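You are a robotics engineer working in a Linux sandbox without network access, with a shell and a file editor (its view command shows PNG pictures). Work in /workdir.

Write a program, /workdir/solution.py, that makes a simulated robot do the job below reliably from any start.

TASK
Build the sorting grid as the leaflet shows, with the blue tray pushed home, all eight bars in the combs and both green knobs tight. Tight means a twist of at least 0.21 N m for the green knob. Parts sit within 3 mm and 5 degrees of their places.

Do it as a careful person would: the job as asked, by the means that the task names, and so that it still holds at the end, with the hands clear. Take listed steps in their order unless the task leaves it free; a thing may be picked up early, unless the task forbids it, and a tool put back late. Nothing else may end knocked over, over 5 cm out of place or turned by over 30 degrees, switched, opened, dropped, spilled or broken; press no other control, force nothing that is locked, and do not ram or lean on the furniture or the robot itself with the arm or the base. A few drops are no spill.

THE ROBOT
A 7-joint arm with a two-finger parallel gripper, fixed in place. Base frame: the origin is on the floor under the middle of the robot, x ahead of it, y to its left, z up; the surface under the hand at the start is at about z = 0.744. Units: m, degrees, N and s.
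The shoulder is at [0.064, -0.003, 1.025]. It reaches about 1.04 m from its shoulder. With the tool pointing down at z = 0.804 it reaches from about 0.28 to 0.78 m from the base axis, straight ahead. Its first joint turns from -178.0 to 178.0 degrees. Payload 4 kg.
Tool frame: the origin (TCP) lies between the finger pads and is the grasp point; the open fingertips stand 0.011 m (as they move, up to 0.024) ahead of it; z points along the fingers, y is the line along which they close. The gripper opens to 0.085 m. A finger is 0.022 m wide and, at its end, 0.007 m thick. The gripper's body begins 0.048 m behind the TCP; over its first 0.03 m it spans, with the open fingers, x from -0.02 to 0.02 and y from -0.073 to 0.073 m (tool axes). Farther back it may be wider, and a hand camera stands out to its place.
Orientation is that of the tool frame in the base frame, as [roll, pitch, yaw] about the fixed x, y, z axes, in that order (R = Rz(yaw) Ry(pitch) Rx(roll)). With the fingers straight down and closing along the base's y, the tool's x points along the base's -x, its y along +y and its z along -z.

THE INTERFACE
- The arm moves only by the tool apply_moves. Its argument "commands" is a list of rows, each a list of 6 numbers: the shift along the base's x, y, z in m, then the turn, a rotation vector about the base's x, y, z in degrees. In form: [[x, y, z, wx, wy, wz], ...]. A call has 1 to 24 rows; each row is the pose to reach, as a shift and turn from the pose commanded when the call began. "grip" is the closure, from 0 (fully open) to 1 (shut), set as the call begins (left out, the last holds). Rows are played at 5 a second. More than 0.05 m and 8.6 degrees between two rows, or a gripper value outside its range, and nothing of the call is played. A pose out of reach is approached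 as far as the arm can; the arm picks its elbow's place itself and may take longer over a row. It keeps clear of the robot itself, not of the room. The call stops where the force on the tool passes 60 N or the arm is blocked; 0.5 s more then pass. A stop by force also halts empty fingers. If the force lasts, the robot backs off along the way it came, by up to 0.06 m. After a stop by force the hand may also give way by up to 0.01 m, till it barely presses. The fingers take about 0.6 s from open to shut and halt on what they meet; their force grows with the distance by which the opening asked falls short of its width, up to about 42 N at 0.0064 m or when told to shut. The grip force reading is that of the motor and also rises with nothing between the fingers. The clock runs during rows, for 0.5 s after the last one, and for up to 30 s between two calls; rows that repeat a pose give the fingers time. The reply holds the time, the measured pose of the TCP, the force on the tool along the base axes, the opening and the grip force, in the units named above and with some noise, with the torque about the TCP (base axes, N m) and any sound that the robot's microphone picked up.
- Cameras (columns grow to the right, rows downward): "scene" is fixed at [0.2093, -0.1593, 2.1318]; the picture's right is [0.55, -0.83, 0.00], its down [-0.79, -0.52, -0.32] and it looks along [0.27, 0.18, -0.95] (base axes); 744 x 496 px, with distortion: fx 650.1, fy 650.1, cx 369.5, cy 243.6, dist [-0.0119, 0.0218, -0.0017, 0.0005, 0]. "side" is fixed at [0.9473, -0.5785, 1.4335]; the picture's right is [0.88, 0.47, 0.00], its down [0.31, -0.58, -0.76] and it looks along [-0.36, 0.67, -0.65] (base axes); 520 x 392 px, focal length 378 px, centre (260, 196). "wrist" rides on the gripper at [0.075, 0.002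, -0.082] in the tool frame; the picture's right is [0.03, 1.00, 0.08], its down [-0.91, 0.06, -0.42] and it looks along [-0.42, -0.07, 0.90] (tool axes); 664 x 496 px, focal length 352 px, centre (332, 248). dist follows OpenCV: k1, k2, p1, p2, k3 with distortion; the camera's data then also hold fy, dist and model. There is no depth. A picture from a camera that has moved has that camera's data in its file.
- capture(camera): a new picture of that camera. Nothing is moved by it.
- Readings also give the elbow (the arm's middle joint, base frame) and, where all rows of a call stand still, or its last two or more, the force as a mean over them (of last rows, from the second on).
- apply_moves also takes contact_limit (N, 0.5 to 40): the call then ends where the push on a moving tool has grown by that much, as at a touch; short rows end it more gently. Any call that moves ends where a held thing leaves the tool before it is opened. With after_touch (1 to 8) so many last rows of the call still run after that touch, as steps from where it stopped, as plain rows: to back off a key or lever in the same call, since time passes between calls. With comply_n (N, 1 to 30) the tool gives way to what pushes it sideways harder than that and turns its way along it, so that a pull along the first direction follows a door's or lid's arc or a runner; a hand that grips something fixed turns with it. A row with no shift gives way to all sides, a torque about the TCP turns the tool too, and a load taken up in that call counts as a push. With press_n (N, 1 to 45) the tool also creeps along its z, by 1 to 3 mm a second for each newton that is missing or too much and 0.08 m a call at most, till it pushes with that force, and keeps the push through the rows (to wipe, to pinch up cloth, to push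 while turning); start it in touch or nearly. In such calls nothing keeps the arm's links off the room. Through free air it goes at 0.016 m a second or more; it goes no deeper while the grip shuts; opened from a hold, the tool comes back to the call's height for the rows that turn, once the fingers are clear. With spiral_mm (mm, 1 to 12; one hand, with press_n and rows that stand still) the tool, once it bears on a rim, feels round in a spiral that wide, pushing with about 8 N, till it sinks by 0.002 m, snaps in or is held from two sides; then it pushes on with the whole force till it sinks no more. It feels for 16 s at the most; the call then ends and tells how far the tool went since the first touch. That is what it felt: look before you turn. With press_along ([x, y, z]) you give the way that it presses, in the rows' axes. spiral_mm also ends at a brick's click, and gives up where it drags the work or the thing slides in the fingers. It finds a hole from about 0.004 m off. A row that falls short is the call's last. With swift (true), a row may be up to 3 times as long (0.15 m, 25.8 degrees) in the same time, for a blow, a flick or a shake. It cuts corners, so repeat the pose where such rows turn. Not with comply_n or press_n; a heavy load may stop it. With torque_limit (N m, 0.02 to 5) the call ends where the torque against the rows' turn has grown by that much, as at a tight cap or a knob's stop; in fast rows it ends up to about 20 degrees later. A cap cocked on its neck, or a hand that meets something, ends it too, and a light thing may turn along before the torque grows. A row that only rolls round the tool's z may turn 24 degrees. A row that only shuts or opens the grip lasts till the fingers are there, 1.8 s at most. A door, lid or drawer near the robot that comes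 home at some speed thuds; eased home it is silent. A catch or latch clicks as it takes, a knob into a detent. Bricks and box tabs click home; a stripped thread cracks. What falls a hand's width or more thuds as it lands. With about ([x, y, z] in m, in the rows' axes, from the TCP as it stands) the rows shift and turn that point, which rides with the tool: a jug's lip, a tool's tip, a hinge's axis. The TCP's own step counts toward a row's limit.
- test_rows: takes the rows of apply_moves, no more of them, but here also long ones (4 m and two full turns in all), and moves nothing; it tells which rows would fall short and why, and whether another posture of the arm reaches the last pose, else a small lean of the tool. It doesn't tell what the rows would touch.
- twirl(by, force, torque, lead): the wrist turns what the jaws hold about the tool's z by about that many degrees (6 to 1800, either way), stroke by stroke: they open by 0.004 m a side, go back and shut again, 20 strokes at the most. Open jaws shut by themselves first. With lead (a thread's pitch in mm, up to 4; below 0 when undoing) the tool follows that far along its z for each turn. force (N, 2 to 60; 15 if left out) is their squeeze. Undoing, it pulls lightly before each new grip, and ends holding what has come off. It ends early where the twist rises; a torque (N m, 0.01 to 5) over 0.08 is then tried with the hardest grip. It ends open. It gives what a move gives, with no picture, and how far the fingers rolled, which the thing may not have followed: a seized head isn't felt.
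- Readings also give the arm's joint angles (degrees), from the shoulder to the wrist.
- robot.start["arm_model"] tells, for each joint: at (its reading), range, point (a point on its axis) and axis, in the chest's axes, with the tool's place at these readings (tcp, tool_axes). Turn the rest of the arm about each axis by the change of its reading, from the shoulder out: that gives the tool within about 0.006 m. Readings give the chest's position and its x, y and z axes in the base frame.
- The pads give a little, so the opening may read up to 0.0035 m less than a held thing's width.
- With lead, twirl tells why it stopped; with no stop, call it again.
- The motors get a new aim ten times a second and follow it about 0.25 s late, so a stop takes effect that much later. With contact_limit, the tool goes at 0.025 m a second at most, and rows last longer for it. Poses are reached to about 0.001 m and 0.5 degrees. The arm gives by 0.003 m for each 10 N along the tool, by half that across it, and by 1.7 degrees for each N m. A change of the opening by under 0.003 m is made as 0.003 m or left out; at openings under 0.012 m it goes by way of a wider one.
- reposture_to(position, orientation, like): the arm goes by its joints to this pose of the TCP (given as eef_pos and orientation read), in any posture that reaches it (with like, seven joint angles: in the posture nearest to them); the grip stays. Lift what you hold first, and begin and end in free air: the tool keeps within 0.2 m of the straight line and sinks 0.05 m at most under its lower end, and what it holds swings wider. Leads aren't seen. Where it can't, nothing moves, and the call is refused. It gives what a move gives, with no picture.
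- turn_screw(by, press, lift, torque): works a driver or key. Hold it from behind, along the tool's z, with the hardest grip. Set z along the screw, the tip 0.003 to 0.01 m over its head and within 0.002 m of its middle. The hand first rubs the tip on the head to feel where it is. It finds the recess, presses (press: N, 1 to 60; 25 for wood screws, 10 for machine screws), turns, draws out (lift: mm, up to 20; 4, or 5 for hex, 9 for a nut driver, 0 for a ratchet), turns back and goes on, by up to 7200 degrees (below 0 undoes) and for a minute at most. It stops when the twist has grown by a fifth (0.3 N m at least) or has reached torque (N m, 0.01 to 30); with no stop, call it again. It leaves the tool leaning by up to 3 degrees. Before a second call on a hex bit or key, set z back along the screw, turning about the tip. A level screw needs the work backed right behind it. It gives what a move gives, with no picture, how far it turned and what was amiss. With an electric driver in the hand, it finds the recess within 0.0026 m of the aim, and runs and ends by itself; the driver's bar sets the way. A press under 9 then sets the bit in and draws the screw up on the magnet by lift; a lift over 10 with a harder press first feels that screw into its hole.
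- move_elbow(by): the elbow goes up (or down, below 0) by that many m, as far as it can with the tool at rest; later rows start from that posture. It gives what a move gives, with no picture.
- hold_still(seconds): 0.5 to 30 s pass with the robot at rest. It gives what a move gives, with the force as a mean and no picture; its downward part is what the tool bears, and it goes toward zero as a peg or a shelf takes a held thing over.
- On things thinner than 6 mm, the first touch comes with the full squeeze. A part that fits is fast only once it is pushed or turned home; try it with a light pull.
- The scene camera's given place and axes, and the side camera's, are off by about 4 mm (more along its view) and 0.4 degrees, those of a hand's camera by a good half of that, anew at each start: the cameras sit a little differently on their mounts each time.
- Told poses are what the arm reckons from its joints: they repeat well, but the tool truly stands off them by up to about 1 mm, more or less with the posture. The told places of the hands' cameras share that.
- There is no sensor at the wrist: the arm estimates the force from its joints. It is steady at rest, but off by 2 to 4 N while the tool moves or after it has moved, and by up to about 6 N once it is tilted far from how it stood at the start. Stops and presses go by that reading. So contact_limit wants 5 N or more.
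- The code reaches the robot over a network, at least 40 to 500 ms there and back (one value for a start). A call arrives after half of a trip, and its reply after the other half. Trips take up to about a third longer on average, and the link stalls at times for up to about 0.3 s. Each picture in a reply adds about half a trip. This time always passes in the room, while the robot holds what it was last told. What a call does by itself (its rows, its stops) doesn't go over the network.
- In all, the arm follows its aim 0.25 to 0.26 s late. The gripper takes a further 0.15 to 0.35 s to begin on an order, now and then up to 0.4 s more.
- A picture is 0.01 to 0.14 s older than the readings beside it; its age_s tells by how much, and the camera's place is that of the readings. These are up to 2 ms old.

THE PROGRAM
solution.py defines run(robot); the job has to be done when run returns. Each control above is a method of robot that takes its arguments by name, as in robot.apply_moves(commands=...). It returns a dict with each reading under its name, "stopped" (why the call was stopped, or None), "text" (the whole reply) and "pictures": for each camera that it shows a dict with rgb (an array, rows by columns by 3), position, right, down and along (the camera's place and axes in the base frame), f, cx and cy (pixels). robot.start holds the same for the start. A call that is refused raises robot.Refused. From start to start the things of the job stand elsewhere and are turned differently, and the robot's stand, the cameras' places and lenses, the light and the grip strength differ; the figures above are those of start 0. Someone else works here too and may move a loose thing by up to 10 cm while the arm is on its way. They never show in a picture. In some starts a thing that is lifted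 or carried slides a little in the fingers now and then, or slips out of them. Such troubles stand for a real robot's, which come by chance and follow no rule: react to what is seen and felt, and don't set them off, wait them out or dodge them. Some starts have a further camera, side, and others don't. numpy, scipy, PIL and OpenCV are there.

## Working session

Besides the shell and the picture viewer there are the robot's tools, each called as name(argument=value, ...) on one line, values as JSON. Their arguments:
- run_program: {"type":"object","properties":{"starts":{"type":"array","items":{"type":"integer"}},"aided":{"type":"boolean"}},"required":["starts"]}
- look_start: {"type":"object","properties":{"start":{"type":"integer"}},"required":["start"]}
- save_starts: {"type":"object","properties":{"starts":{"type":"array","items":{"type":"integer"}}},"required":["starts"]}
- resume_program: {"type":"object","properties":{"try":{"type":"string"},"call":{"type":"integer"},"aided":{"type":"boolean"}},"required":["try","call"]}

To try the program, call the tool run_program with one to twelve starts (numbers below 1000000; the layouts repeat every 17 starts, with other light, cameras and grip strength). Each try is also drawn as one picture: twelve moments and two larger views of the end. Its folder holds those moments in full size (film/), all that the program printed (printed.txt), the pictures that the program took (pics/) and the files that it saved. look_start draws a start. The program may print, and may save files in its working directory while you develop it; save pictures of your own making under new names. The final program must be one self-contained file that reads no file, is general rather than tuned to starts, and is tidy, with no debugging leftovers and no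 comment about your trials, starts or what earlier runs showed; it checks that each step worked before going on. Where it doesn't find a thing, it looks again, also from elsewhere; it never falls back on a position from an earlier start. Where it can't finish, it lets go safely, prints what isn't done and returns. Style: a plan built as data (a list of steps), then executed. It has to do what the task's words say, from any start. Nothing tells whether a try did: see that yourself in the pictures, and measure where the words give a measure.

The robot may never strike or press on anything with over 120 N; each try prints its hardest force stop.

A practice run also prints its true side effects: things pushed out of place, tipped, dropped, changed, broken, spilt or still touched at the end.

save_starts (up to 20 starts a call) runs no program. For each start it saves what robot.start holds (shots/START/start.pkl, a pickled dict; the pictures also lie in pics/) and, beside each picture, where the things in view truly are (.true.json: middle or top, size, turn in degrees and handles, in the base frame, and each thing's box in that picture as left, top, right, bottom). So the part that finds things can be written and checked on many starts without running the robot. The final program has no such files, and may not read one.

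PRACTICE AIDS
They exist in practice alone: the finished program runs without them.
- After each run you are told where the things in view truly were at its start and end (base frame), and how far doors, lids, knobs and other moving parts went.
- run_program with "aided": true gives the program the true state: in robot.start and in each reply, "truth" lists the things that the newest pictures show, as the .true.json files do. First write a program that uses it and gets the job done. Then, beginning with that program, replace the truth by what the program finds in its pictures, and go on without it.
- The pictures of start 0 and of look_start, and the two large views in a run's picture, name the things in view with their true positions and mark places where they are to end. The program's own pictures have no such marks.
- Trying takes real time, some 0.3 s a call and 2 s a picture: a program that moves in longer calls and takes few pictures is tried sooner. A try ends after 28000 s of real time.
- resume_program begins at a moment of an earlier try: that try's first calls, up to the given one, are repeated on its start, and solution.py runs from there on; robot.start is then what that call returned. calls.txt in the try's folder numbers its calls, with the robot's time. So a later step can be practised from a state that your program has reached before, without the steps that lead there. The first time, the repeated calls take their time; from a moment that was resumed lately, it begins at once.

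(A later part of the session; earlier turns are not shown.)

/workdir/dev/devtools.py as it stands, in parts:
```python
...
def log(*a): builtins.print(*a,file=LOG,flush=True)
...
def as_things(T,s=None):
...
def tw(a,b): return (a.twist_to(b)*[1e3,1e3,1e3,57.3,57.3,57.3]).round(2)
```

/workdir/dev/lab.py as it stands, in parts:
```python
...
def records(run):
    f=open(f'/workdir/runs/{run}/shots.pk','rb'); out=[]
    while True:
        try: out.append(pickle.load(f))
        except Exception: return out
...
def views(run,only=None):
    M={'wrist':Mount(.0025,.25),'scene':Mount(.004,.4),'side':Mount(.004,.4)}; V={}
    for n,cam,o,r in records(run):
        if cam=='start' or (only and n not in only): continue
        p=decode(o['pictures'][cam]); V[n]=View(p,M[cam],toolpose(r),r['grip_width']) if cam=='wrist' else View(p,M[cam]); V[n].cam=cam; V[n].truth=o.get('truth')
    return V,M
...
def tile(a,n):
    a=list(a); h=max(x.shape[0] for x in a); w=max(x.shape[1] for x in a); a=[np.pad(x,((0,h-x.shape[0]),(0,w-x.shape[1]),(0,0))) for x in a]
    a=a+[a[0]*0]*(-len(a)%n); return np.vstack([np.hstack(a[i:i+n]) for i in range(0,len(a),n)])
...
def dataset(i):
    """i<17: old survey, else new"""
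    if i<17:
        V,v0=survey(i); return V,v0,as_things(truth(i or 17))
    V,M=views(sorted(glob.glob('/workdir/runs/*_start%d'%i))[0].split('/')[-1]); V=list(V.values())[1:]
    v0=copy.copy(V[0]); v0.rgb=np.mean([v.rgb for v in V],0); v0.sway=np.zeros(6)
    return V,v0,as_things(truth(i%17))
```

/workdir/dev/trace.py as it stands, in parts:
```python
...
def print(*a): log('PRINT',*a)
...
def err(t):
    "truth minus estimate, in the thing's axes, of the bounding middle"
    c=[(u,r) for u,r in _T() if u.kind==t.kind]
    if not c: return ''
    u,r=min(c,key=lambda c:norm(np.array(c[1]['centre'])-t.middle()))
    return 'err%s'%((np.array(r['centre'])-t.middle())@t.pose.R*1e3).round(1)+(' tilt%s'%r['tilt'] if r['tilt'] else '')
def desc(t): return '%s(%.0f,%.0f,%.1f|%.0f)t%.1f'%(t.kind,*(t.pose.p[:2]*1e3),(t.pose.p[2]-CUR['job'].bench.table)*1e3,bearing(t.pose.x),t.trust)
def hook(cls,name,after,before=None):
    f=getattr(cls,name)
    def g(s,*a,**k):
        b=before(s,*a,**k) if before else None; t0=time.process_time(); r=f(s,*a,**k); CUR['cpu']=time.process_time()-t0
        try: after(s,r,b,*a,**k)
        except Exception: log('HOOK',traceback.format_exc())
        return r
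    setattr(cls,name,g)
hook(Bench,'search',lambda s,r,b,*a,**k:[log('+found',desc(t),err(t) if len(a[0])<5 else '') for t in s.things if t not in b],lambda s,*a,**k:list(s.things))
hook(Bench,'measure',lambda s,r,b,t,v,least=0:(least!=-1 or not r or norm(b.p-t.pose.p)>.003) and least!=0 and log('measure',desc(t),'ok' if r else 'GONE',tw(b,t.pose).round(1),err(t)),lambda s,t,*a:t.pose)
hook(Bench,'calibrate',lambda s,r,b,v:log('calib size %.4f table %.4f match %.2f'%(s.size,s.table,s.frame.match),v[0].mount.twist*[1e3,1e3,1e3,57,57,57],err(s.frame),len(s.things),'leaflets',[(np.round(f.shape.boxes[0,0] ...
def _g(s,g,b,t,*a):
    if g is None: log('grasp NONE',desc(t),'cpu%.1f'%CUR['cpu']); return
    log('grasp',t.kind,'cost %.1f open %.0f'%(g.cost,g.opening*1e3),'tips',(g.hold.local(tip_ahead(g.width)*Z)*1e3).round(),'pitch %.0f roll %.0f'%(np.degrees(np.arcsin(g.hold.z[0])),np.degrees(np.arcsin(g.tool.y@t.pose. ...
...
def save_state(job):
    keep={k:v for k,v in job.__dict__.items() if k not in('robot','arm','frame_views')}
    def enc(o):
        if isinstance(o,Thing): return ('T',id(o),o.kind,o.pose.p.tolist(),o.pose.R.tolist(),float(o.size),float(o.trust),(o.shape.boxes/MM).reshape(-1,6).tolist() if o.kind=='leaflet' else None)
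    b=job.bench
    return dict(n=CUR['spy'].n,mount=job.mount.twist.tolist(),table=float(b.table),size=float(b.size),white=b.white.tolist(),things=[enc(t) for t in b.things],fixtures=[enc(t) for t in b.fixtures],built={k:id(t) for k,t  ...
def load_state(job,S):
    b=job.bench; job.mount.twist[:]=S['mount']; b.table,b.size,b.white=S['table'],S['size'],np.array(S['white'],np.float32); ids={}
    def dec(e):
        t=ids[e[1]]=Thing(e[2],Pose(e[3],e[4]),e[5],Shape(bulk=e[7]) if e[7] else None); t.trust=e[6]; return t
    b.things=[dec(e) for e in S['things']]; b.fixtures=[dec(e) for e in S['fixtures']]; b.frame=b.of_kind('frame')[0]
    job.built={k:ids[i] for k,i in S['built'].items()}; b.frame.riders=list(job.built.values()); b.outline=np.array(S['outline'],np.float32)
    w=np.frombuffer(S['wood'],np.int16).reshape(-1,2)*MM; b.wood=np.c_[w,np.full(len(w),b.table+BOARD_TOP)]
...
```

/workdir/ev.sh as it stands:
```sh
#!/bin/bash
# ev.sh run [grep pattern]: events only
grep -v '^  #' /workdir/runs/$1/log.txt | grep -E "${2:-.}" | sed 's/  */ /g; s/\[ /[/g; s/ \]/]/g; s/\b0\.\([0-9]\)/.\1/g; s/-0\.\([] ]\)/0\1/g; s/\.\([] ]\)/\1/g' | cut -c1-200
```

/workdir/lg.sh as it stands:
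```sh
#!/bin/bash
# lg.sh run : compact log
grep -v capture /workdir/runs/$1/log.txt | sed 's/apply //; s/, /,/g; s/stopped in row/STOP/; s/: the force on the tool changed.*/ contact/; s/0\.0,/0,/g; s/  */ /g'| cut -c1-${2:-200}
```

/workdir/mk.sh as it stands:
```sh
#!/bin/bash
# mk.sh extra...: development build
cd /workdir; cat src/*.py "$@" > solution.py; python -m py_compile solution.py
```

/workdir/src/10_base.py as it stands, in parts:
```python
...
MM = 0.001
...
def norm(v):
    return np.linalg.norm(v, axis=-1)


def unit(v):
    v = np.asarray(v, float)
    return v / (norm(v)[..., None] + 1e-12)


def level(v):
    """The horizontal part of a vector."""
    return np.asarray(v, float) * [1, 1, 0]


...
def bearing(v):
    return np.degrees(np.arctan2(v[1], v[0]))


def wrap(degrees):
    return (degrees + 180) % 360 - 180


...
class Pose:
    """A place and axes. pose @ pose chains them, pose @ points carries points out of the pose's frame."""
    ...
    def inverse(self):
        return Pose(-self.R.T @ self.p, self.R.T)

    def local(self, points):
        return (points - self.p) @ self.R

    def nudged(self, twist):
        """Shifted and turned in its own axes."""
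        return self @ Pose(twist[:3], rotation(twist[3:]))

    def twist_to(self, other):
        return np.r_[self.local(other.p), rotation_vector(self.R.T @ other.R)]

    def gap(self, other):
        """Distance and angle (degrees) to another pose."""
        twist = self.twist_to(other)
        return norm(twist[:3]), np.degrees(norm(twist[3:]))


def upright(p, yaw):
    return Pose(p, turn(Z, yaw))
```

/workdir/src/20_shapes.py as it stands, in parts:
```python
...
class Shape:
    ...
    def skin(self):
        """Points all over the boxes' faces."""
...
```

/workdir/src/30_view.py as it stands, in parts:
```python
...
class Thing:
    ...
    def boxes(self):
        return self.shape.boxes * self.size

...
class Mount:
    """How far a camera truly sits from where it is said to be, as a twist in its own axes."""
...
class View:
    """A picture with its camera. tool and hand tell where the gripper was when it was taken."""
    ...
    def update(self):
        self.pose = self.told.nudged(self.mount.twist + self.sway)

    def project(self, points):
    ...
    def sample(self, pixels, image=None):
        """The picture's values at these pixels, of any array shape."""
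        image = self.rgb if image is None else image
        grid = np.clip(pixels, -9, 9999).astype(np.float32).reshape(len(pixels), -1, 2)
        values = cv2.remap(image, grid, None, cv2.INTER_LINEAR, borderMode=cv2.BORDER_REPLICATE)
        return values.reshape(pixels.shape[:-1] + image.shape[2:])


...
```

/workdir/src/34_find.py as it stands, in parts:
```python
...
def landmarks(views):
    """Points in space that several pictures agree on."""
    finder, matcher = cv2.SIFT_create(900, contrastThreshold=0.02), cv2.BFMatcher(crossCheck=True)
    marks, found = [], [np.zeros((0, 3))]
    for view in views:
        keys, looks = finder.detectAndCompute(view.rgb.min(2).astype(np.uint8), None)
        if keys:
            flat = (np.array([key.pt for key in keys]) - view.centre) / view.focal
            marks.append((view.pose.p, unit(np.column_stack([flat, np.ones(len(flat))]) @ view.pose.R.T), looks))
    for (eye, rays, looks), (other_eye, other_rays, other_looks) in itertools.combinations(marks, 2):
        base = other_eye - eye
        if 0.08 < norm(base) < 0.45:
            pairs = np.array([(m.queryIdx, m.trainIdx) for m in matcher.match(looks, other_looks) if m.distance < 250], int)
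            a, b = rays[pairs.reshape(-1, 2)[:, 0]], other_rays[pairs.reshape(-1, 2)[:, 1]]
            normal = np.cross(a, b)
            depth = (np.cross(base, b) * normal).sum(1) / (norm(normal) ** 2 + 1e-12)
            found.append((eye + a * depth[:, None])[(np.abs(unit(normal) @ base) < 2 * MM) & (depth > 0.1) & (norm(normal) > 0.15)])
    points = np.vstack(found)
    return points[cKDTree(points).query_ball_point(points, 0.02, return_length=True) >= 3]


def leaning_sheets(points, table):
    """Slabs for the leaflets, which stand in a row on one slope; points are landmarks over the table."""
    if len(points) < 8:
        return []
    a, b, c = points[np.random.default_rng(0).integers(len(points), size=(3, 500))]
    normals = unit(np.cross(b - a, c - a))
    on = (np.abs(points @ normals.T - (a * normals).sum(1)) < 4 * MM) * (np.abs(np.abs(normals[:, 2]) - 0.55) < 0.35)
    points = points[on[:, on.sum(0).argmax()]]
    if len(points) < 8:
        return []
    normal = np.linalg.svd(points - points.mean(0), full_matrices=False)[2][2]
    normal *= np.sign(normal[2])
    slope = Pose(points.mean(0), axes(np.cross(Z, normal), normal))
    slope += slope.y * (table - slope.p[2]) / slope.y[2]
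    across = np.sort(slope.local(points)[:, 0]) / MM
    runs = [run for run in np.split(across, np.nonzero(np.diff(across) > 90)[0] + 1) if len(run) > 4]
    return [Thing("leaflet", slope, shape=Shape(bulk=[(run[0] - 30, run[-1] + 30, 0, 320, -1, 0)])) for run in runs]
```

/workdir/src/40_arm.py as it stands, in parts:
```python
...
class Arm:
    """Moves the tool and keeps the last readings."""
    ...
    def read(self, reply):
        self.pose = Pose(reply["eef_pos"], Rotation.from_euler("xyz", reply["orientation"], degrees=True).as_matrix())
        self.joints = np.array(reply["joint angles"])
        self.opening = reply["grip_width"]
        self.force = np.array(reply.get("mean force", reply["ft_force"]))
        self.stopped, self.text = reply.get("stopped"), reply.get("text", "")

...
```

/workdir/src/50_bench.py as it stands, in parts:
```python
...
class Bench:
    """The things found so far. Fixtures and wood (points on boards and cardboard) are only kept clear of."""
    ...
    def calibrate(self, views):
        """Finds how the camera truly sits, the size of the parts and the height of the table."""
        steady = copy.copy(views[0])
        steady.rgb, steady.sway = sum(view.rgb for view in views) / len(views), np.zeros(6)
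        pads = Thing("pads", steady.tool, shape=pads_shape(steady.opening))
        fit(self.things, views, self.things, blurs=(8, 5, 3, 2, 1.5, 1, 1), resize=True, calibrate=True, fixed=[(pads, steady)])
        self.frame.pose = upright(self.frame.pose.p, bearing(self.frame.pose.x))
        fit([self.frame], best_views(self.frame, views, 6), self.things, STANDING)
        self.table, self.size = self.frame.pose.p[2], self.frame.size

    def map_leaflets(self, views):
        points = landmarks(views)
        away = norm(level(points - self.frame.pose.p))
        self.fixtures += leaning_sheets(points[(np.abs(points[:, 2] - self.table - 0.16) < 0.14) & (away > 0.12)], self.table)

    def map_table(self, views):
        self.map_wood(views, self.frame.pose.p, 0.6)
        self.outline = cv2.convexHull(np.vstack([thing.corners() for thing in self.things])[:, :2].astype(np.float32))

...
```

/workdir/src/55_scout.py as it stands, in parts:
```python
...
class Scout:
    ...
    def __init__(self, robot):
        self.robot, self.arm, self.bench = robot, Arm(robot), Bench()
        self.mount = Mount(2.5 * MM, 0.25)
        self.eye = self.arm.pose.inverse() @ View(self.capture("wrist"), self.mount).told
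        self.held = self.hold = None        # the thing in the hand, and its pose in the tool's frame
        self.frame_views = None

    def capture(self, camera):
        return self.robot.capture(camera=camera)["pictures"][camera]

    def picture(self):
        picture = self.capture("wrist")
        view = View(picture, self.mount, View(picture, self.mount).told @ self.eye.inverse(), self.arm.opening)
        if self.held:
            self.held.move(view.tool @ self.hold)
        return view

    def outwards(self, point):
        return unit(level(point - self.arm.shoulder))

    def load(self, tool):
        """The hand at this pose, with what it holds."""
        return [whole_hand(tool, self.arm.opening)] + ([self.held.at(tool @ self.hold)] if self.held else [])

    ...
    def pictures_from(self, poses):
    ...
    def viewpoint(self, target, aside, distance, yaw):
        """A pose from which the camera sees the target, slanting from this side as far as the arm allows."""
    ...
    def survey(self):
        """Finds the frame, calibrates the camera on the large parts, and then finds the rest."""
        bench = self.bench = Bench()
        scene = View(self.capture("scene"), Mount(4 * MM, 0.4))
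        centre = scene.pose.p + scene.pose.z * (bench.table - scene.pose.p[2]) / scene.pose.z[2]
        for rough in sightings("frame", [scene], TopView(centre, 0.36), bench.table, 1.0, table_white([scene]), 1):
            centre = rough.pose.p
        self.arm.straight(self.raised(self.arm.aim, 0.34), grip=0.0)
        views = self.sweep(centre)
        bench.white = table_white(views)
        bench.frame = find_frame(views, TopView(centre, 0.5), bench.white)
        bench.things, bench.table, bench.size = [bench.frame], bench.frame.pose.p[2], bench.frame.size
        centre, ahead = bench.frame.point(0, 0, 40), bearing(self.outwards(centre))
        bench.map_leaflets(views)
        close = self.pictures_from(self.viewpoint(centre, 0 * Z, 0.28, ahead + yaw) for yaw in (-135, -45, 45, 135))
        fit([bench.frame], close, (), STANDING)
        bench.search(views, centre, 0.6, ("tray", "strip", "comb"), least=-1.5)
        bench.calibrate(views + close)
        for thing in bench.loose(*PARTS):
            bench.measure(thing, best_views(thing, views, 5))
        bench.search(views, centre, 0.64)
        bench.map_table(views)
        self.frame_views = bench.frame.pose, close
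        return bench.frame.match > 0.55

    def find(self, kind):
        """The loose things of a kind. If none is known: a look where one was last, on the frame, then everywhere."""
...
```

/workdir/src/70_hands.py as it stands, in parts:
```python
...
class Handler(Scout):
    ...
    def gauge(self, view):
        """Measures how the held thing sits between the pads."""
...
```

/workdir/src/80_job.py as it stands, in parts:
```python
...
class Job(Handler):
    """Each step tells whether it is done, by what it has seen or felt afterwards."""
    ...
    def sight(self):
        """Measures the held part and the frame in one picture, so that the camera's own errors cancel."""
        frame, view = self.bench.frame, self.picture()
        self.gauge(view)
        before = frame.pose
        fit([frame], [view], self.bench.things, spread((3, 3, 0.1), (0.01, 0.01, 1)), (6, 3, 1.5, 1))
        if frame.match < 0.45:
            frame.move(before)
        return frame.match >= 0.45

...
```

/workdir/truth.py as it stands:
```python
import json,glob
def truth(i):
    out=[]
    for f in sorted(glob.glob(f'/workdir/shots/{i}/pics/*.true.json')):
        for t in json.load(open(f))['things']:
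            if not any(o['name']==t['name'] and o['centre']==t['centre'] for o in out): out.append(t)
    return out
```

```bash
cd /workdir && ./ev.sh 014_start3 | head -150
```

```text
===== find the parts #1 t0/1
+found tray(438,146,.5|-123)t4.7 
+found strip(291,378,15.8|151)t2.6 
+found strip(627,73,15.8|122)t2.0 
+found comb(190,293,-.4|-50)t3.5 
+found comb(639,-126,6.2|94)t3.0 
calib size .9719 table .7465 match .78 [1.69 .5 .91 -.01 -.26 .27] err[-.7 -1 -.7] 6 leaflets [(array([-.15, .02]), np.float64(.87))]
+found knob(532,-70,-1.1|0)t5.1 
+found knob(227,459,5.4|0)t4.8 
+found bar(690,117,19.8|139)t5.0 
+found bar(420,540,20.3|127)t4.6 
+found bar(717,148,19.8|139)t4.5 
+found bar(744,179,19.8|139)t4.5 
+found bar(387,515,18.9|126)t4.3 
+found bar(690,61,3.6|138)t4.2 
+found bar(368,430,.5|132)t4.0 
+found bar(551,-7,15.8|154)t1.0 
+found rack(731,164,-.2|49)t1.4 
+found rack(435,551,.2|36)t1.2 
===== slide the tray into the frame #48 t84/75
frame goal [0 0 0] cpu0.0
measure tray(437,146,.5|-123)t4.9 ok [-.3 -.3 .5 -.6 .4 0] err[.2 -.2 .7]
grasp tray cost .4 open 29 tips [0 -89 10] pitch 0 roll 0 r .40 cpu0.0
gauge tray [-.1 -.2 .1 -.1 0 .1] m0.45 err[.4 0 .5]
gauge tray [.3 -.5 -.5 .1 .2 -.1] m0.52 err[-.8 .5 1.1]
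sight frame [0 0 0 0] m0.00 err[-.7 -1 -.7]
PRINT Trouble: the frame is not to be seen
let go tray [20.8 -163.5 0]
SET ASIDE
frame [-.1 0 .3 0] m0.76 err[-.6 -.9 -1]
frame goal [0 0 0] cpu0.0
measure tray(475,184,1.1|-134)t4.3 ok [-.7 1 1 -.1 .2 -.1] err[.5 -.6 .2]
grasp tray cost .4 open 29 tips [0 -89 10] pitch 0 roll 0 r .45 cpu0.0
gauge tray [0 -.3 -.5 -.3 .3 -.1] m0.50 err[.6 .2 .4]
gauge tray [.4 -.4 -.3 .1 .1 .1] m0.53 err[-.6 .3 .9]
sight frame [0 0 0 0] m0.00 err[-.6 -.9 -1]
PRINT Trouble: the frame is not to be seen
let go tray [20.9 -163.8 -.2]
SET ASIDE
frame [0 .1 .3 0] m0.76 err[-.6 -1 -1.1]
frame goal [0 0 0] cpu0.0
measure tray(474,185,.8|-134)t4.4 ok [-.8 .3 1 .1 .1 .5] err[.2 .1 .4]
grasp tray cost .4 open 29 tips [0 -89 10] pitch 0 roll 0 r .45 cpu0.0
gauge tray [0 -.6 -.5 -.1 .4 -.1] m0.49 err[.4 .8 .7]
gauge tray [.4 -.3 -.4 0 0 0] m0.52 err[-.4 .4 1.2] tilt1
sight frame [0 0 0 0] m0.00 err[-.6 -1 -1.1]
PRINT Trouble: the frame is not to be seen
let go tray [20.4 -163.2 0]
SET ASIDE
frame [-.2 0 .3 0] m0.75 err[-.4 -1 -1]
frame goal [0 0 0] cpu0.0
measure tray(475,185,.7|-134)t4.5 ok [-.5 .8 .7 -.1 .2 0] err[.5 0 .5]
grasp tray cost .4 open 29 tips [0 -89 10] pitch 0 roll 0 r .45 cpu0.0
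gauge tray [0 -.7 -.4 -.2 .2 -.2] m0.49 err[.3 .3 .8]
gauge tray [.4 -.3 -.4 0 .1 .1] m0.52 err[-.9 .1 1.2] tilt1
sight frame [0 0 0 0] m0.00 err[-.4 -1 -1]
PRINT Trouble: the frame is not to be seen
let go tray [20.1 -164.1 0]
SET ASIDE
frame [.1 0 .2 0] m0.76 err[-.5 -1 -.9]
PRINT Not done: slide the tray into the frame; push the tray home; put on the right comb; put on the left comb; lay in bar 1; lay in bar 2; lay in bar 3; lay in bar 4; lay in bar 5; lay in bar 6; lay 
```

```bash
cd /workdir && cat > /tmp/a.py <<'E'
exec(open('/workdir/dev/lab.py').read())
V,M=views('014_start3'); W=[v for n,v in V.items() if v.cam=='wrist']; eye=W[0].tool.inverse()@W[0].told
print(np.array([np.array((v.told@eye.inverse()).gap(v.tool))*[1e3,1] for v in W[:30]]).T)
import matplotlib
E
python /tmp/a.py 2>&1 | tail -5; ./lg.sh 014_start3 150 | sed -n 2,12p
cat > /tmp/b.py <<'E'
exec(open('/workdir/dev/lab.py').read())
ims=[]
for i in (3,35,36,38,39,41):
    if i==3:
        V,M=views('014_start3'); V=[v for n,v in V.items() if v.cam=='wrist'][1:17]; T=as_things(truth(3))
    else: V,v0,T=dataset(i); V=V[1:17]
    f=T[0]; zt=f.pose.p[2]; P=landmarks(V); P=P[(np.abs(P[:,2]-zt-.16)<.14)&(norm(level(P-f.pose.p))>.12)]
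    S=leaning_sheets(P,zt); print(i,len(P),[(np.round(s.shape.boxes[0,0],2),round(s.pose.z[2],2)) for s in S])
    out=f.pose.p-[.06,0,0]; F=upright(f.pose.p,bearing(f.pose.x)+90*round(wrap(bearing(out)-bearing(f.pose.y))/90)); im=np.full((460,440,3),255,np.uint8)
    for Q,c in [(s.skin()[::37],(0,0,255)) for s in S]+[(P,(0,0,0))]:
        for q in F.local(Q):
            cv2.circle(im,(int(220+q[0]*400),int(220-q[1]*400)),1,c,-1); cv2.circle(im,(int(100+q[1]*600),int(455-q[2]*600)),1,c,-1)
    ims.append(im)
cv2.imwrite('v/a.png',tile(ims,3))
E
python /tmp/b.py
```

```text
 [0.   0.13 0.2  0.16 0.09 0.08 0.2  0.08 0.2  0.16 0.18 0.16 0.17 0.16 0.25 0.16 0.16 0.05 0.13 0.12 0.07 0.14 0.18 0.13 0.13 0.21 0.19 0.16 0.21 0.14]]
Traceback (most recent call last):
  File "/tmp/a.py", line 4, in <module>
    import matplotlib
ModuleNotFoundError: No module named 'matplotlib'
 # 3 (2,[0,0,33.2,0,0,0.0]) {'grip': 0.0} t1/2 [ 464.9 282.2 1091.2] F [0. 0.1 2. ] w85.2 
 # 4 (24,[173.2,59.3,-3.9,38.9,10.6,-145.2]) t7/5 [ 637.9 341.8 1087. ] F [-0.8 -2.3 1. ] w85.2 
 # 5 (2,[0,0,0,-0,-0,0.0]) t8/6 [ 637.7 342. 1087.3] F [-1.5 -2.1 1.3] w85.2 
 # 7 (11,[-133.9,161.9,0,-0,0,18.0]) t11/8 [ 504. 503.5 1087.2] F [-1.1 -1.7 1. ] w85.2 
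 # 9 (11,[-177.4,112.6,0,-0,0,18.0]) t14/10 [ 326.1 616.6 1087.3] F [-2. -1.1 0.9] w85.2 
 # 11 (11,[-203.4,52.3,0,0,0,18.0]) t16/12 [ 123.4 668.2 1087.3] F [-1.8 -1.6 0.2] w85.2 
 # 13 (11,[53.6,-210.9,6.7,-9.9,1.8,-9.0]) t19/14 [ 176.9 457.7 1094.1] F [-1.4 -1.2 -0.2] w85.2 
 # 15 (13,[213.2,-119.7,0,0,0,-30.0]) t23/17 [ 389.6 338.1 1093.9] F [-1. -3. 1.5] w85.2 
 # 17 (15,[-334.2,-73.3,9.9,-9.5,3.9,44.9]) t26/19 [ 56.2 264.2 1103.5] F [-1.4 -0.4 0.8] w85.2 
 # 19 (10,[132.9,-33.3,0,-0,-0,-30.0]) t29/22 [ 188.2 231.1 1103.5] F [-1.5 -1.8 1.5] w85.2 
 # 21 (10,[98.4,-95.3,0,-0,-0,-30.0]) t32/24 [ 287.1 135.9 1103.9] F [-2.6 -2.4 1. ] w85.2 
3 128 [(array([-0.15,  0.01]), np.float64(0.88))]
35 61 [(array([-0.21, -0.1 ]), np.float64(1.0)), (array([0.27, 0.39]), np.float64(1.0))]
36 42 [(array([-0.41, -0.32]), np.float64(0.53)), (array([0.05, 0.22]), np.float64(0.53))]
38 128 [(array([-0.18,  0.19]), np.float64(0.49))]
39 103 [(array([-0.19,  0.17]), np.float64(0.5))]
41 54 [(array([-0.27, -0.14]), np.float64(0.5)), (array([-0.01,  0.18]), np.float64(0.5))]
```

View /workdir/v/a.png

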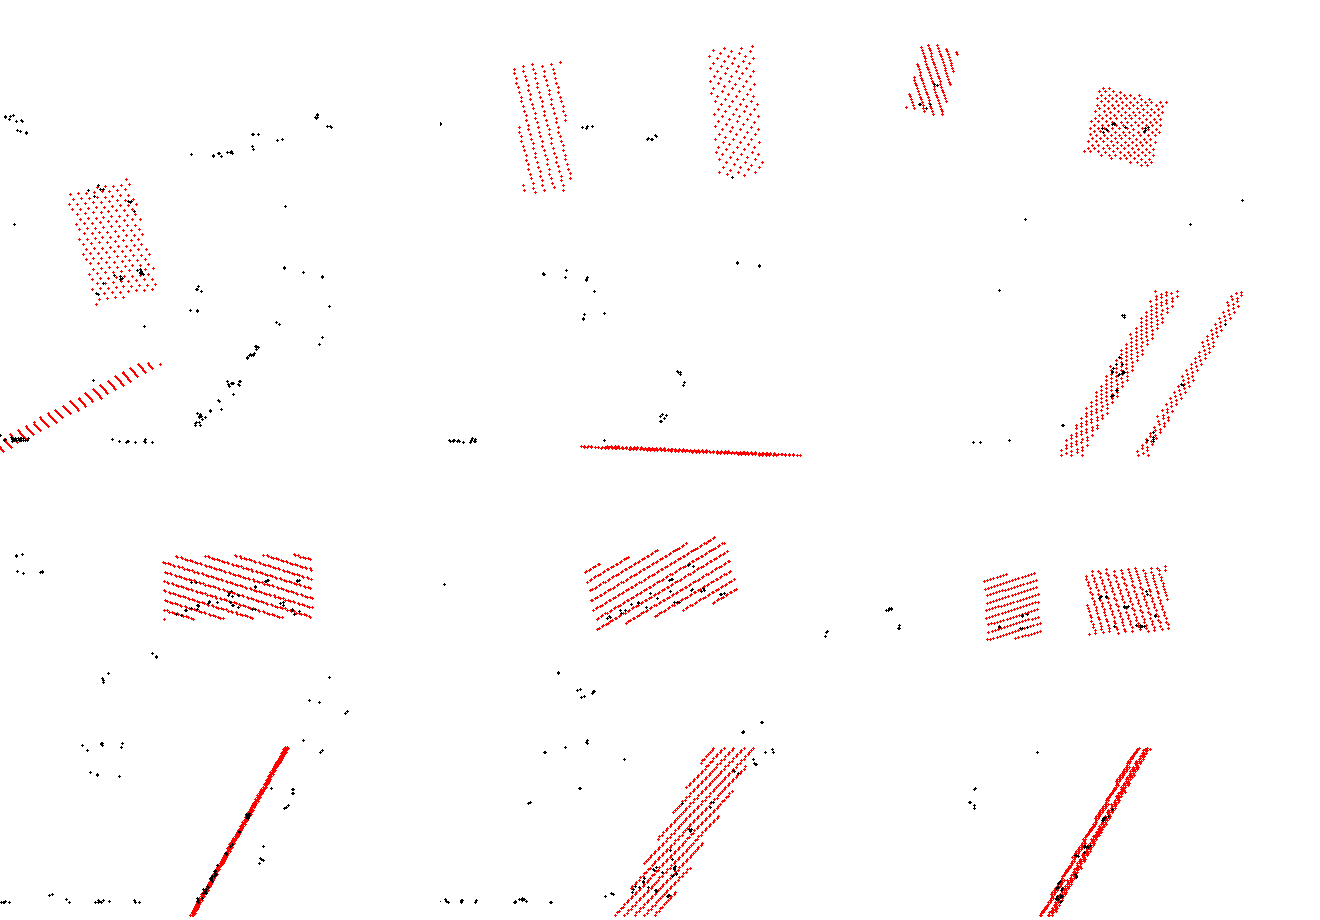

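```bash
cd /workdir && cat > /tmp/a.py <<'E'
exec(open('/workdir/dev/lab.py').read())
for run in ('014_start3','012_start35'):
  V,M=views(run); W=[v for n,v in V.items() if v.cam=='wrist']; eye=W[0].tool.inverse()@W[0].told
  A=np.array([tw(v.tool,v.told@eye.inverse()) for v in W]); print(A[:14].T); print(A.mean(0),A.std(0))
E
python /tmp/a.py
```

```text
[[ 0.    0.34  0.24  0.11 -0.06  0.2   0.08 -0.14  0.39  0.19  0.29  0.36  0.08  0.12]
 [ 0.    0.09 -0.32 -0.07 -0.01 -0.1   0.05 -0.16  0.04 -0.08 -0.17 -0.23 -0.16 -0.3 ]
 [-0.    0.34  0.15  0.18  0.31 -0.1   0.14  0.26  0.16  0.15  0.36  0.37  0.27  0.37]
 [-0.   -0.01 -0.02 -0.02 -0.05 -0.03 -0.02 -0.05 -0.1  -0.04 -0.04  0.01 -0.04  0.02]
 [-0.    0.12  0.2   0.16  0.07  0.06  0.2   0.05  0.17  0.15  0.18  0.15  0.17  0.15]
 [-0.   -0.04 -0.03 -0.    0.01 -0.05 -0.01 -0.02 -0.04  0.05  0.03  0.04 -0.03 -0.02]]
[ 0.17 -0.11  0.24 -0.01  0.14  0.01] [0.17 0.18 0.17 0.05 0.04 0.03]
[[ 0.   -0.02 -0.1   0.13  0.24 -0.06  0.13 -0.1   0.13  0.11 -0.08 -0.14  0.08 -0.52]
 [ 0.   -0.29 -0.61 -0.45 -0.72  0.01 -0.07 -0.61 -0.08 -0.35 -0.81 -0.47 -0.1  -0.06]
 [ 0.   -0.13 -0.09  0.03  0.19  0.01  0.09  0.15  0.25  0.18  0.13  0.23 -0.08 -0.01]
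 [ 0.    0.08  0.07  0.06  0.21  0.06  0.1   0.06  0.14  0.08  0.1   0.07  0.09  0.11]
 [-0.   -0.06  0.01 -0.03 -0.05  0.03 -0.03 -0.04 -0.04 -0.   -0.03 -0.11 -0.15 -0.13]
 [-0.   -0.03  0.06  0.05 -0.01  0.03  0.03  0.04  0.02 -0.05 -0.03 -0.04  0.03  0.01]]
[-0.01 -0.41  0.02  0.08 -0.06  0.01] [0.18 0.36 0.13 0.06 0.06 0.03]
```

```bash
cd /workdir && cat > rep.py <<'E'
def rep(f,*pairs):
    import glob
    f=glob.glob('/workdir/src/'+f+'*')[0] if f[0].isdigit() else '/workdir/'+f
    s=open(f).read()
    for a,b in zip(pairs[::2],pairs[1::2]):
        if isinstance(a,tuple):
            i=s.index(a[0]); j=s.index(a[1],i+1) if a[1] else len(s); s=s[:i]+b+s[j:]
        else:
            assert s.count(a)==1,(s.count(a),a); s=s.replace(a,b)
    open(f,'w').write(s)
E
python - <<'E'
from rep import rep
rep('55','''View(self.capture("wrist"), self.mount).told
''','''View(self.capture("wrist"), self.mount).told      # a mean over all pictures
        self.pictures_taken = 0
''','''        view = View(picture, self.mount, View(picture, self.mount).told @ self.eye.inverse(), self.arm.opening)
''','''        told = View(picture, self.mount).told
        self.pictures_taken += 1
        self.eye = self.eye.nudged(self.eye.twist_to(self.arm.pose.inverse() @ told) / self.pictures_taken)
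        view = View(picture, self.mount, told @ self.eye.inverse(), self.arm.opening)
''','''        bench.map_leaflets(views)
''','','''        bench.map_table(views)
''','''        bench.map_table(views)
        out = self.outwards(centre)
        behind = (self.viewpoint(centre + 0.2 * out + 0.06 * Z, side * np.cross(Z, out) - 0.9 * out, 0.48, ahead) for side in (0.4, 0, -0.4))
        bench.map_leaflets(self.pictures_from(behind))
''')
rep('50','copy.copy(views[0])','copy.copy(views[-1])','''self.table - 0.16) < 0.14) & (away > 0.12)]''','''self.table - 0.17) < 0.135) & (away > 0.12) & (away < 0.45)]''')
rep('34','SIFT_create(900,','SIFT_create(2500,','0.55) < 0.35)','0.5) < 0.25)')
rep('80','''        self.gauge(view)
        before = frame.pose
''','''        self.gauge(view)
        if self.held.kind == "tray":
            return True
        before = frame.pose
''','''camera's own errors cancel."""''','''camera's own errors cancel.

        Tells whether the frame is where it was. The tray is held too far from the frame for that.
        """''')
rep('dev/trace.py',''',len(s.things),'leaflets',[(np.round(f.shape.boxes[0,0],2),round(f.pose.z[2],2)) for f in s.fixtures[1:]]))''',''',len(s.things)))
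hook(Bench,'map_leaflets',lambda s,r,b,v:log('leaflets',*[(f.shape.boxes[0,0].round(2).tolist(),'%.2f'%f.pose.z[2],str(s.frame.pose.local(f.pose.p))) for f in s.fixtures[1:]]))''',
"log('+found',desc(t),err(t) if len(a[0])<5 else '') for t in s.things if t not in b]","log('+found',desc(t),err(t) if len(a[0])<5 else '') for t in s.things if t not in b and s.outline is not None]",
"def _g(s,g","hook(Scout,'survey',lambda s,r,b:log('survey',' '.join('%s%.1f'%(t.kind[0],t.trust) for t in s.bench.things[1:]),'MISSING' if len(s.bench.things)<18 else ''))\ndef _g(s,g",
"mount=job.mount.twist.tolist(),","mount=job.mount.twist.tolist(),eye=(job.eye.p.tolist(),job.eye.R.tolist()),","job.mount.twist[:]=S['mount'];","job.mount.twist[:]=S['mount']; job.eye=Pose(*S['eye']); job.pictures_taken=30;")
E
./mk.sh dev/devtools.py dev/trace.py
```

```text
(no output)
```

run_program(starts=[3,4], aided=true)

```text
start 3: the program ran to its end; ended at 503 s after 292 calls; force stops 0; side effects: none; picture: runs/015_start3/film.png
truly, at the start (base frame, m): brown grid frame middle [0.568, 0.313, 0.787], turned -44.0 degrees; blue catch tray middle [0.425, 0.153, 0.765], turned -123.0 degrees; black comb middle [0.195, 0.298, 0.756], turned -140.0 degrees; yellow clamp strip middle [0.287, 0.371, 0.768], turned 61.0 degrees; grid bar middle [0.689, 0.117, 0.769], turned 139.0 degrees; grid bar middle [0.716, 0.148, 0.769], turned 139.0 degrees; grid bar middle [0.743, 0.179, 0.769], turned 139.0 degrees; grid bar middle [0.367, 0.43, 0.753], turned 132.0 degrees; black comb middle [0.631, -0.126, 0.762], turned 4.0 degrees; yellow clamp strip middle [0.619, 0.069, 0.768], turned 32.0 degrees; grid bar middle [0.386, 0.515, 0.769], turned 127.0 degrees; grid bar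 middle [0.419, 0.539, 0.769], turned 127.0 degrees; grid bar middle [0.552, -0.003, 0.761], turned 154.0 degrees; grid bar middle [0.688, 0.06, 0.753], turned 138.0 degrees; green knob middle [0.226, 0.459, 0.765], turned -118.0 degrees; green knob middle [0.531, -0.07, 0.757], turned -47.0 degrees
truly, at the end (base frame, m): brown grid frame middle [0.568, 0.313, 0.787], turned -44.0 degrees; blue catch tray middle [0.556, 0.301, 0.772], turned -44.0 degrees; black comb middle [0.623, 0.259, 0.803], turned -45.0 degrees; yellow clamp strip middle [0.287, 0.371, 0.768], turned 61.0 degrees; grid bar middle [0.69, 0.117, 0.769], turned 140.0 degrees; grid bar middle [0.609, 0.354, 0.817], turned 135.0 degrees; grid bar middle [0.61, 0.353, 0.805], turned 135.0 degrees; grid bar middle [0.367, 0.43, 0.753], turned 132.0 degrees; black comb middle [0.513, 0.366, 0.803], turned 136.0 degrees; yellow clamp strip middle [0.619, 0.069, 0.768], turned 32.0 degrees; grid bar middle [0.386, 0.515, 0.769], turned 127.0 degrees; grid bar middle [0.419, 0.539, 0.769], turned 127.0 degrees; grid bar middle [0.551, -0.007, 0.761], turned 154.0 degrees; grid bar middle [0.688, 0.06, 0.753], turned 138.0 degrees; green knob middle [0.226, 0.459, 0.765], turned -118.0 degrees; green knob middle [0.531, -0.07, 0.757], turned -47.0 degrees

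start 4: the program ran to its end; ended at 371 s after 168 calls; force stops 0; side effects: none; picture: runs/015_start4/film.png
truly, at the start (base frame, m): brown grid frame middle [0.611, 0.267, 0.784], turned 139.0 degrees; blue catch tray middle [0.477, 0.11, 0.76], turned 39.0 degrees; black comb middle [0.268, 0.254, 0.758], turned -134.0 degrees; yellow clamp strip middle [0.328, 0.31, 0.762], turned -131.0 degrees; grid bar middle [0.305, 0.44, 0.747], turned 118.0 degrees; grid bar middle [0.438, 0.265, 0.747], turned -133.0 degrees; grid bar middle [0.458, 0.433, 0.764], turned -17.0 degrees; grid bar middle [0.486, 0.554, 0.747], turned 132.0 degrees; black comb middle [0.572, -0.053, 0.758], turned -134.0 degrees; yellow clamp strip middle [0.659, 0.014, 0.762], turned 13.0 degrees; grid bar middle [0.906, 0.131, 0.747], turned -51.0 degrees; grid bar middle [0.81, -0.087, 0.749], turned -55.0 degrees; grid bar middle [0.79, 0.122, 0.764], turned 118.0 degrees; grid bar middle [0.752, 0.057, 0.763], turned 123.0 degrees; green knob middle [0.231, 0.354, 0.76], turned -136.0 degrees; green knob middle [0.675, -0.139, 0.76], turned 81.0 degrees
truly, at the end (base frame, m): brown grid frame middle [0.599, 0.24, 0.784], turned -67.0 degrees; blue catch tray middle [0.431, 0.166, 0.766], turned -67.0 degrees; black comb middle [0.268, 0.254, 0.758], turned -134.0 degrees; yellow clamp strip middle [0.328, 0.31, 0.762], turned -131.0 degrees; grid bar middle [0.305, 0.44, 0.747], turned 118.0 degrees; grid bar middle [0.436, 0.268, 0.747], turned -133.0 degrees; grid bar middle [0.458, 0.433, 0.764], turned -17.0 degrees; grid bar middle [0.486, 0.554, 0.747], turned 132.0 degrees; black comb middle [0.572, -0.053, 0.758], turned -134.0 degrees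; yellow clamp strip middle [0.659, 0.014, 0.762], turned 13.0 degrees; grid bar middle [0.906, 0.131, 0.747], turned -51.0 degrees; grid bar middle [0.81, -0.087, 0.749], turned -55.0 degrees; grid bar middle [0.791, 0.119, 0.764], turned 119.0 degrees; grid bar middle [0.754, 0.054, 0.763], turned 124.0 degrees; green knob middle [0.231, 0.354, 0.76], turned -136.0 degrees; green knob middle [0.675, -0.139, 0.76], turned 81.0 degrees
```

```bash
cd /workdir && ./ev.sh 015_start3 | head -170
```

```text
===== find the parts #1 t0/1
calib size .9716 table .7468 match .78 [1.82 .72 .79 0 -.28 .28] err[-.8 -.9 -1] 6
leaflets ([-.18, .28], '.50', '[.06 .14 0]')
survey t5.2 s4.1 s3.9 c4.9 c4.7 k4.9 k4.7 b5.1 b4.5 b4.5 b4.1 b4.1 b4.1 b3.7 b1.4 r1.3 r1.3 
===== slide the tray into the frame #55 t107/95
frame goal [0 0 0] cpu0.0
measure tray(437,145,.7|-123)t4.9 ok [-.2 -.4 .8 -.5 .4 0] err[.1 -.1 .2]
grasp tray cost .4 open 29 tips [0 -89 10] pitch 0 roll 0 r .40 cpu0.0
gauge tray [.4 .2 -.1 .3 .4 -.4] m0.45 err[-.1 -.2 0]
gauge tray [-.2 -.8 -1.2 -.5 0 .4] m0.53 err[-1 1.1 .8] tilt1
sight frame [0 0 0 0] m0.78 err[-.8 -.9 -1]
gauge tray [0 .1 0 -.2 -.1 0] m0.50 err[-1 .5 .2]
sight frame [0 0 0 0] m0.78 err[-.8 -.9 -1]
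gauge tray [.1 0 -.1 -.1 -.1 -.1] m0.48 err[-.6 .5 1.3]
sight frame [0 0 0 0] m0.78 err[-.8 -.9 -1]
let go tray [-.5 -26.4 9.4]
frame [.1 -.3 .1 0] m0.77 err[-.8 -.6 -1.1]
measure tray(552,295,6.8|-44)t5.1 ok [.6 .8 -2.3 1.2 -.8 -.1] err[-.7 -.5 1.4]
===== push the tray home #89 t165/153
frame [.1 -.2 -.3 0] m0.76 err[-.9 -.4 -.8]
measure tray(568,311,7.1|-44)t4.8 ok [.6 1.3 -.6 -1.1 -1.6 0] err[-.6 -1.1 .6]
review tray BUILT [.6 1.4 -.3 -1.1 -1.6 0]
===== put on the right comb #102 t187/171
measure comb(190,293,.8|-50)t4.3 ok [0 .2 .9 .6 .1 .1] err[-.5 -.9 .2]
grasp comb cost 1.9 open 50 tips [0 7 9] pitch 0 roll 0 r .32 cpu0.1
gauge comb [-.4 .1 .4 -.2 .3 -.1] m0.74 err[-.5 -1 -.6]
gauge comb [0 .1 0 0 .1 .1] m0.76 err[0 .3 .3] tilt1
sight frame [0 .7 .1 0] m0.71 err[-.9 -1 -.9]
gauge comb [0 0 0 .1 0 0] m0.77 err[-.3 .4 -.3] tilt1
sight frame [.3 -.1 0 0] m0.68 err[-1.2 -.9 -.9]
let go comb [85.5 -1.6 47.8]
frame [-.3 -.5 .7 -.2] m0.67 err[-.9 -.4 -1.6]
measure comb(629,254,48.2|46)t2.5 ok [-1.4 .4 2.4 -.8 -.8 -.4] err[-.3 -.2 -.3]
review comb BUILT [-.6 .1 1.7 -.8 -.8 -.1]
===== put on the left comb #134 t264/263
measure comb(639,-125,6.2|94)t5.0 ok [.2 .3 -.1 .4 -.1 0] err[.4 .6 .3] tilt5
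grasp comb cost .4 open 50 tips [0 7 2] pitch 0 roll 0 r .59 cpu0.0
gauge comb [0 0 .6 -.6 .8 0] m0.76 err[.6 -.3 -.5] tilt5
gauge comb [.1 0 0 0 -.1 0] m0.70 err[-.1 -1 .4] tilt1
sight frame [-.4 -.5 -.2 .2] m0.65 err[-.5 .1 -1.4]
gauge comb [-.1 0 .1 -.1 0 0] m0.70 err[-.2 -.8 -.3] tilt1
sight frame [.2 -.2 .1 -.1] m0.65 err[-.7 .2 -1.5]
let go comb [-86.5 1 48.8]
frame [.3 .1 -.3 -.2] m0.74 err[-1 .1 -1.2]
measure comb(508,371,46.8|-134)t3.5 ok [-.7 -.8 .3 -1.5 -.2 0] err[.6 -.4 1.3]
review comb BUILT [-.4 -1 .6 -1.5 -.2 .2]
===== lay in bar 1 #163 t314/315
measure bar(744,179,18.2|140)t2.8 ok [.3 -.3 -1.4 0 -1.4 1] err[1.2 .9 4] tilt9
grasp bar cost .3 open 25 tips [0 0 -4] pitch 0 roll -0 r .71 cpu0.1
gauge bar [.4 -.3 .4 0 1.4 0] m0.51 err[-.4 .6 3.1] tilt9
gauge bar [0 -.1 0 0 -.1 .1] m0.67 err[-.3 .9 2.9] tilt9
sight frame [-.1 .5 .1 -.1] m0.66 err[-.9 -.4 -1.3]
gauge bar [1.1 -.2 .2 0 -6.4 .3] m0.67 err[-.3 .9 2.8] tilt9
sight frame [.2 0 .1 -.2] m0.58 err[-1.1 -.4 -1.3]
let go bar [-1 59.5 69.6]
frame [-.3 -.2 .1 .4] m0.72 err[-.8 -.2 -1.4]
measure bar(613,355,55.5|-42)t1.6 ok [2 2.9 -3.6 0 2.7 2.8] err[-1 -3 3.7] tilt6
review bar NOT [2.8 3.1 -3.7 0 2.7 2.4]
frame [.1 .2 -.3 0] m0.73 err[-.9 -.4 -1.1]
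measure bar(612,354,54.8|-42)t-.5 GONE [.6 -.8 -.7 0 1.7 -.1] err[-1.6 -2.1 4.3] tilt6
measure bar(717,148,19.5|140)t4.6 ok [.2 -.9 -.7 0 .5 .4] err[.5 1 2.7] tilt11
grasp bar cost .3 open 25 tips [0 0 -4] pitch 0 roll 0 r .67 cpu0.1
gauge bar [-1.1 -.2 .2 0 3.4 -.2] m0.57 err[-.3 .3 1.7] tilt10
gauge bar [.2 -.1 0 0 -6.4 .2] m0.65 err[.3 .8 1.7] tilt11
sight frame [-.1 -.3 0 0] m0.65 err[-.7 -.1 -1.1]
gauge bar [0 0 0 0 -.8 0] m0.65 err[.3 1.1 2.1] tilt11
sight frame [.3 0 -.1 -.2] m0.62 err[-1 -.2 -1.1]
let go bar [-.4 60 72.5]
frame [-.2 .3 .3 .3] m0.72 err[-.8 -.5 -1.4]
measure bar(611,356,67.5|-44)t4.6 ok [.8 2.9 8.7 0 2.1 1] err[-.8 -2.8 2.7] tilt9
review bar NOT [1.3 2.6 8.4 0 2.1 .7]
frame [.1 -.2 0 0] m0.72 err[-.8 -.3 -1.3]
measure bar(610,355,68.1|-45)t4.3 ok [-.3 -1.1 .6 0 -1.7 -1.2] err[-.4 -1.7 2.1] tilt9
grasp bar cost 1.0 open 25 tips [0 0 -4] pitch 0 roll -0 r .66 cpu0.0
gauge bar [-2 .4 -3.5 0 .8 .2] m0.63 err[-.1 -.5 4.2] tilt1
gauge bar [0 .1 .1 0 .2 .1] m0.65 err[.8 -.9 4.6] tilt2
sight frame [.2 .1 -.1 -.1] m0.67 err[-1 -.4 -1.2]
gauge bar [-.2 .1 .2 0 1.4 0] m0.68 err[.2 -.7 5] tilt2
sight frame [-.2 .1 -.1 -.2] m0.60 err[-.9 -.5 -1.2]
let go bar [-.4 60.3 70.9]
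frame [-.1 -.1 .2 .4] m0.71 err[-.8 -.4 -1.4]
measure bar(610,355,69.1|-45)t2.3 ok [.4 1.1 10.2 0 -2.6 .2] err[.5 3.7 .1] tilt54
review bar NOT [.8 1.2 10 0 -2.6 -.2]
frame [0 -.1 0 0] m0.71 err[-.8 -.2 -1.4]
measure bar(613,357,66.9|-46)t4.2 ok [.8 3.4 -2.3 0 3.2 -1.1] err[-.4 .3 2.3] tilt54
grasp bar cost 3.0 open 25 tips [0 0 -4] pitch 0 roll -4 r .66 cpu0.4
gauge bar [-.4 .2 .2 0 .4 0] m0.60 err[.1 -.3 .5] tilt53
gauge bar [-.1 .1 .1 0 1.3 .1] m0.64 err[0 -1 .5] tilt57
sight frame [-.2 .2 -.2 -.1] m0.68 err[-.6 -.5 -1.2]
gauge bar [-.2 .1 .1 0 1.6 .1] m0.63 err[.3 -1.1 .2] tilt57
sight frame [0 -.3 .2 -.1] m0.60 err[-.6 -.2 -1.4]
let go bar [-.2 60.1 70.4]
frame [.1 .3 .1 .3] m0.70 err[-.7 -.4 -1.5]
measure bar(611,356,68.4|-44)t4.7 ok [.7 2.8 9.3 0 1 .8] err[-.2 -2.7 1.8] tilt63
review bar NOT [.9 2.6 9.1 0 1 .5]
frame [0 .1 -.4 0] m0.71 err[-.8 -.5 -1.1]
PRINT Not done: lay in bar 1; lay in bar 2; lay in bar 3; lay in bar 4; lay in bar 5; lay in bar 6; lay in bar 7; lay in bar 8; put on the right clamp strip; put on the left clamp strip; tighten the r
```

```bash
cd /workdir && cat >> dev/lab.py <<'E'

def states(run): return pickle.load(open(f'/workdir/runs/{run}/states.pk','rb'))
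def restore(run,n):
    "bench as at the last step begun before call n, and the views"
    S=[s for s in states(run) if s['n']<=n][-1]; _t=open('/workdir/dev/trace.py').read(); exec(_t[_t.index('def load_state'):_t.index('STATES=')],globals())
    job=Job.__new__(Job); job.bench=Bench(); job.mount=Mount(.0025,.25); load_state(job,S); job.held=None; job.failed=[]
    class R: start=records(run)[0][2]
    job.arm=Arm(R); return job
def jviews(run,job,ns):
    V,M=views(run,ns)
    for v in V.values():
        v.mount=job.mount; v.update()
        if v.tool: v.tool=v.told@job.eye.inverse(); v.covers[0].pose=v.tool
    return [V[n] for n in ns if n in V]
def vtruth(v,s): t=v.truth; return as_things(t['things'] if isinstance(t,dict) else t,s)
def strip_view(v,t,L=.095,W=.018,k=3.5,gam=.7):
    "the picture resampled along a bar"
    x=np.arange(-L,L,MM/k); y=np.arange(-W,W,MM/k); P=t.pose.p+x[:,None]*t.pose.x; n=unit(np.cross(t.pose.x,t.pose.p-v.pose.p))
    im=v.sample(v.project(P[None]+y[:,None,None]*n)); im=np.ascontiguousarray((255*(im[:,:,::-1]/255).clip(0,1)**gam).astype(np.uint8))
    for xx in (-73,-40,0,40,73):
        for yy in(-6,6): cv2.circle(im,(int((xx*t.size+L/MM)*k),int((yy*t.size+W/MM)*k)),1,(0,0,255),-1)
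    return im
E
grep -nE "capture|measure bar" runs/015_start3/log.txt | grep -B2 "measure bar" | cut -c1-60 | head -16; cat > /tmp/a.py <<'E'
exec(open('/workdir/dev/lab.py').read())
import re
L=open('runs/015_start3/log.txt').read().split('\n'); caps=[]; ims=[]
for l in L:
    if 'capture' in l: caps.append(int(l.split()[1]))
    if l.startswith('measure bar') and len(ims)<8:
        job=restore('015_start3',caps[-1]); V=jviews('015_start3',job,caps[-2:]); p=np.array(re.findall(r'\((-?\d+),(-?\d+)',l)[0],float)*MM
        t=min((t for t in vtruth(V[1],job.bench.size) if t.kind=='bar'),key=lambda t:norm(t.pose.p[:2]-p)); t.pose+=np.array([.5,.3,.5])*MM
        ims+=[strip_view(v,t) for v in V]
cv2.imwrite('v/a.png',tile(ims,2))
E
python /tmp/a.py
```

```text
212:  # 165 capture wrist
214:  # 167 capture wrist
215:measure bar(744,179,18.2|140)t2.8 ok [ 0.3 -0.3 -1.4  0.
--
243:  # 188 capture wrist
245:  # 190 capture wrist
247:measure bar(613,355,55.5|-42)t1.6 ok [ 2.   2.9 -3.6 -0.
--
255:  # 196 capture wrist
257:  # 198 capture wrist
258:measure bar(612,354,54.8|-42)t-0.5 GONE [ 0.6 -0.8 -0.7 
260:  # 200 capture wrist
262:  # 202 capture wrist
263:measure bar(717,148,19.5|140)t4.6 ok [ 0.2 -0.9 -0.7 -0.
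--
291:  # 223 capture wrist
```

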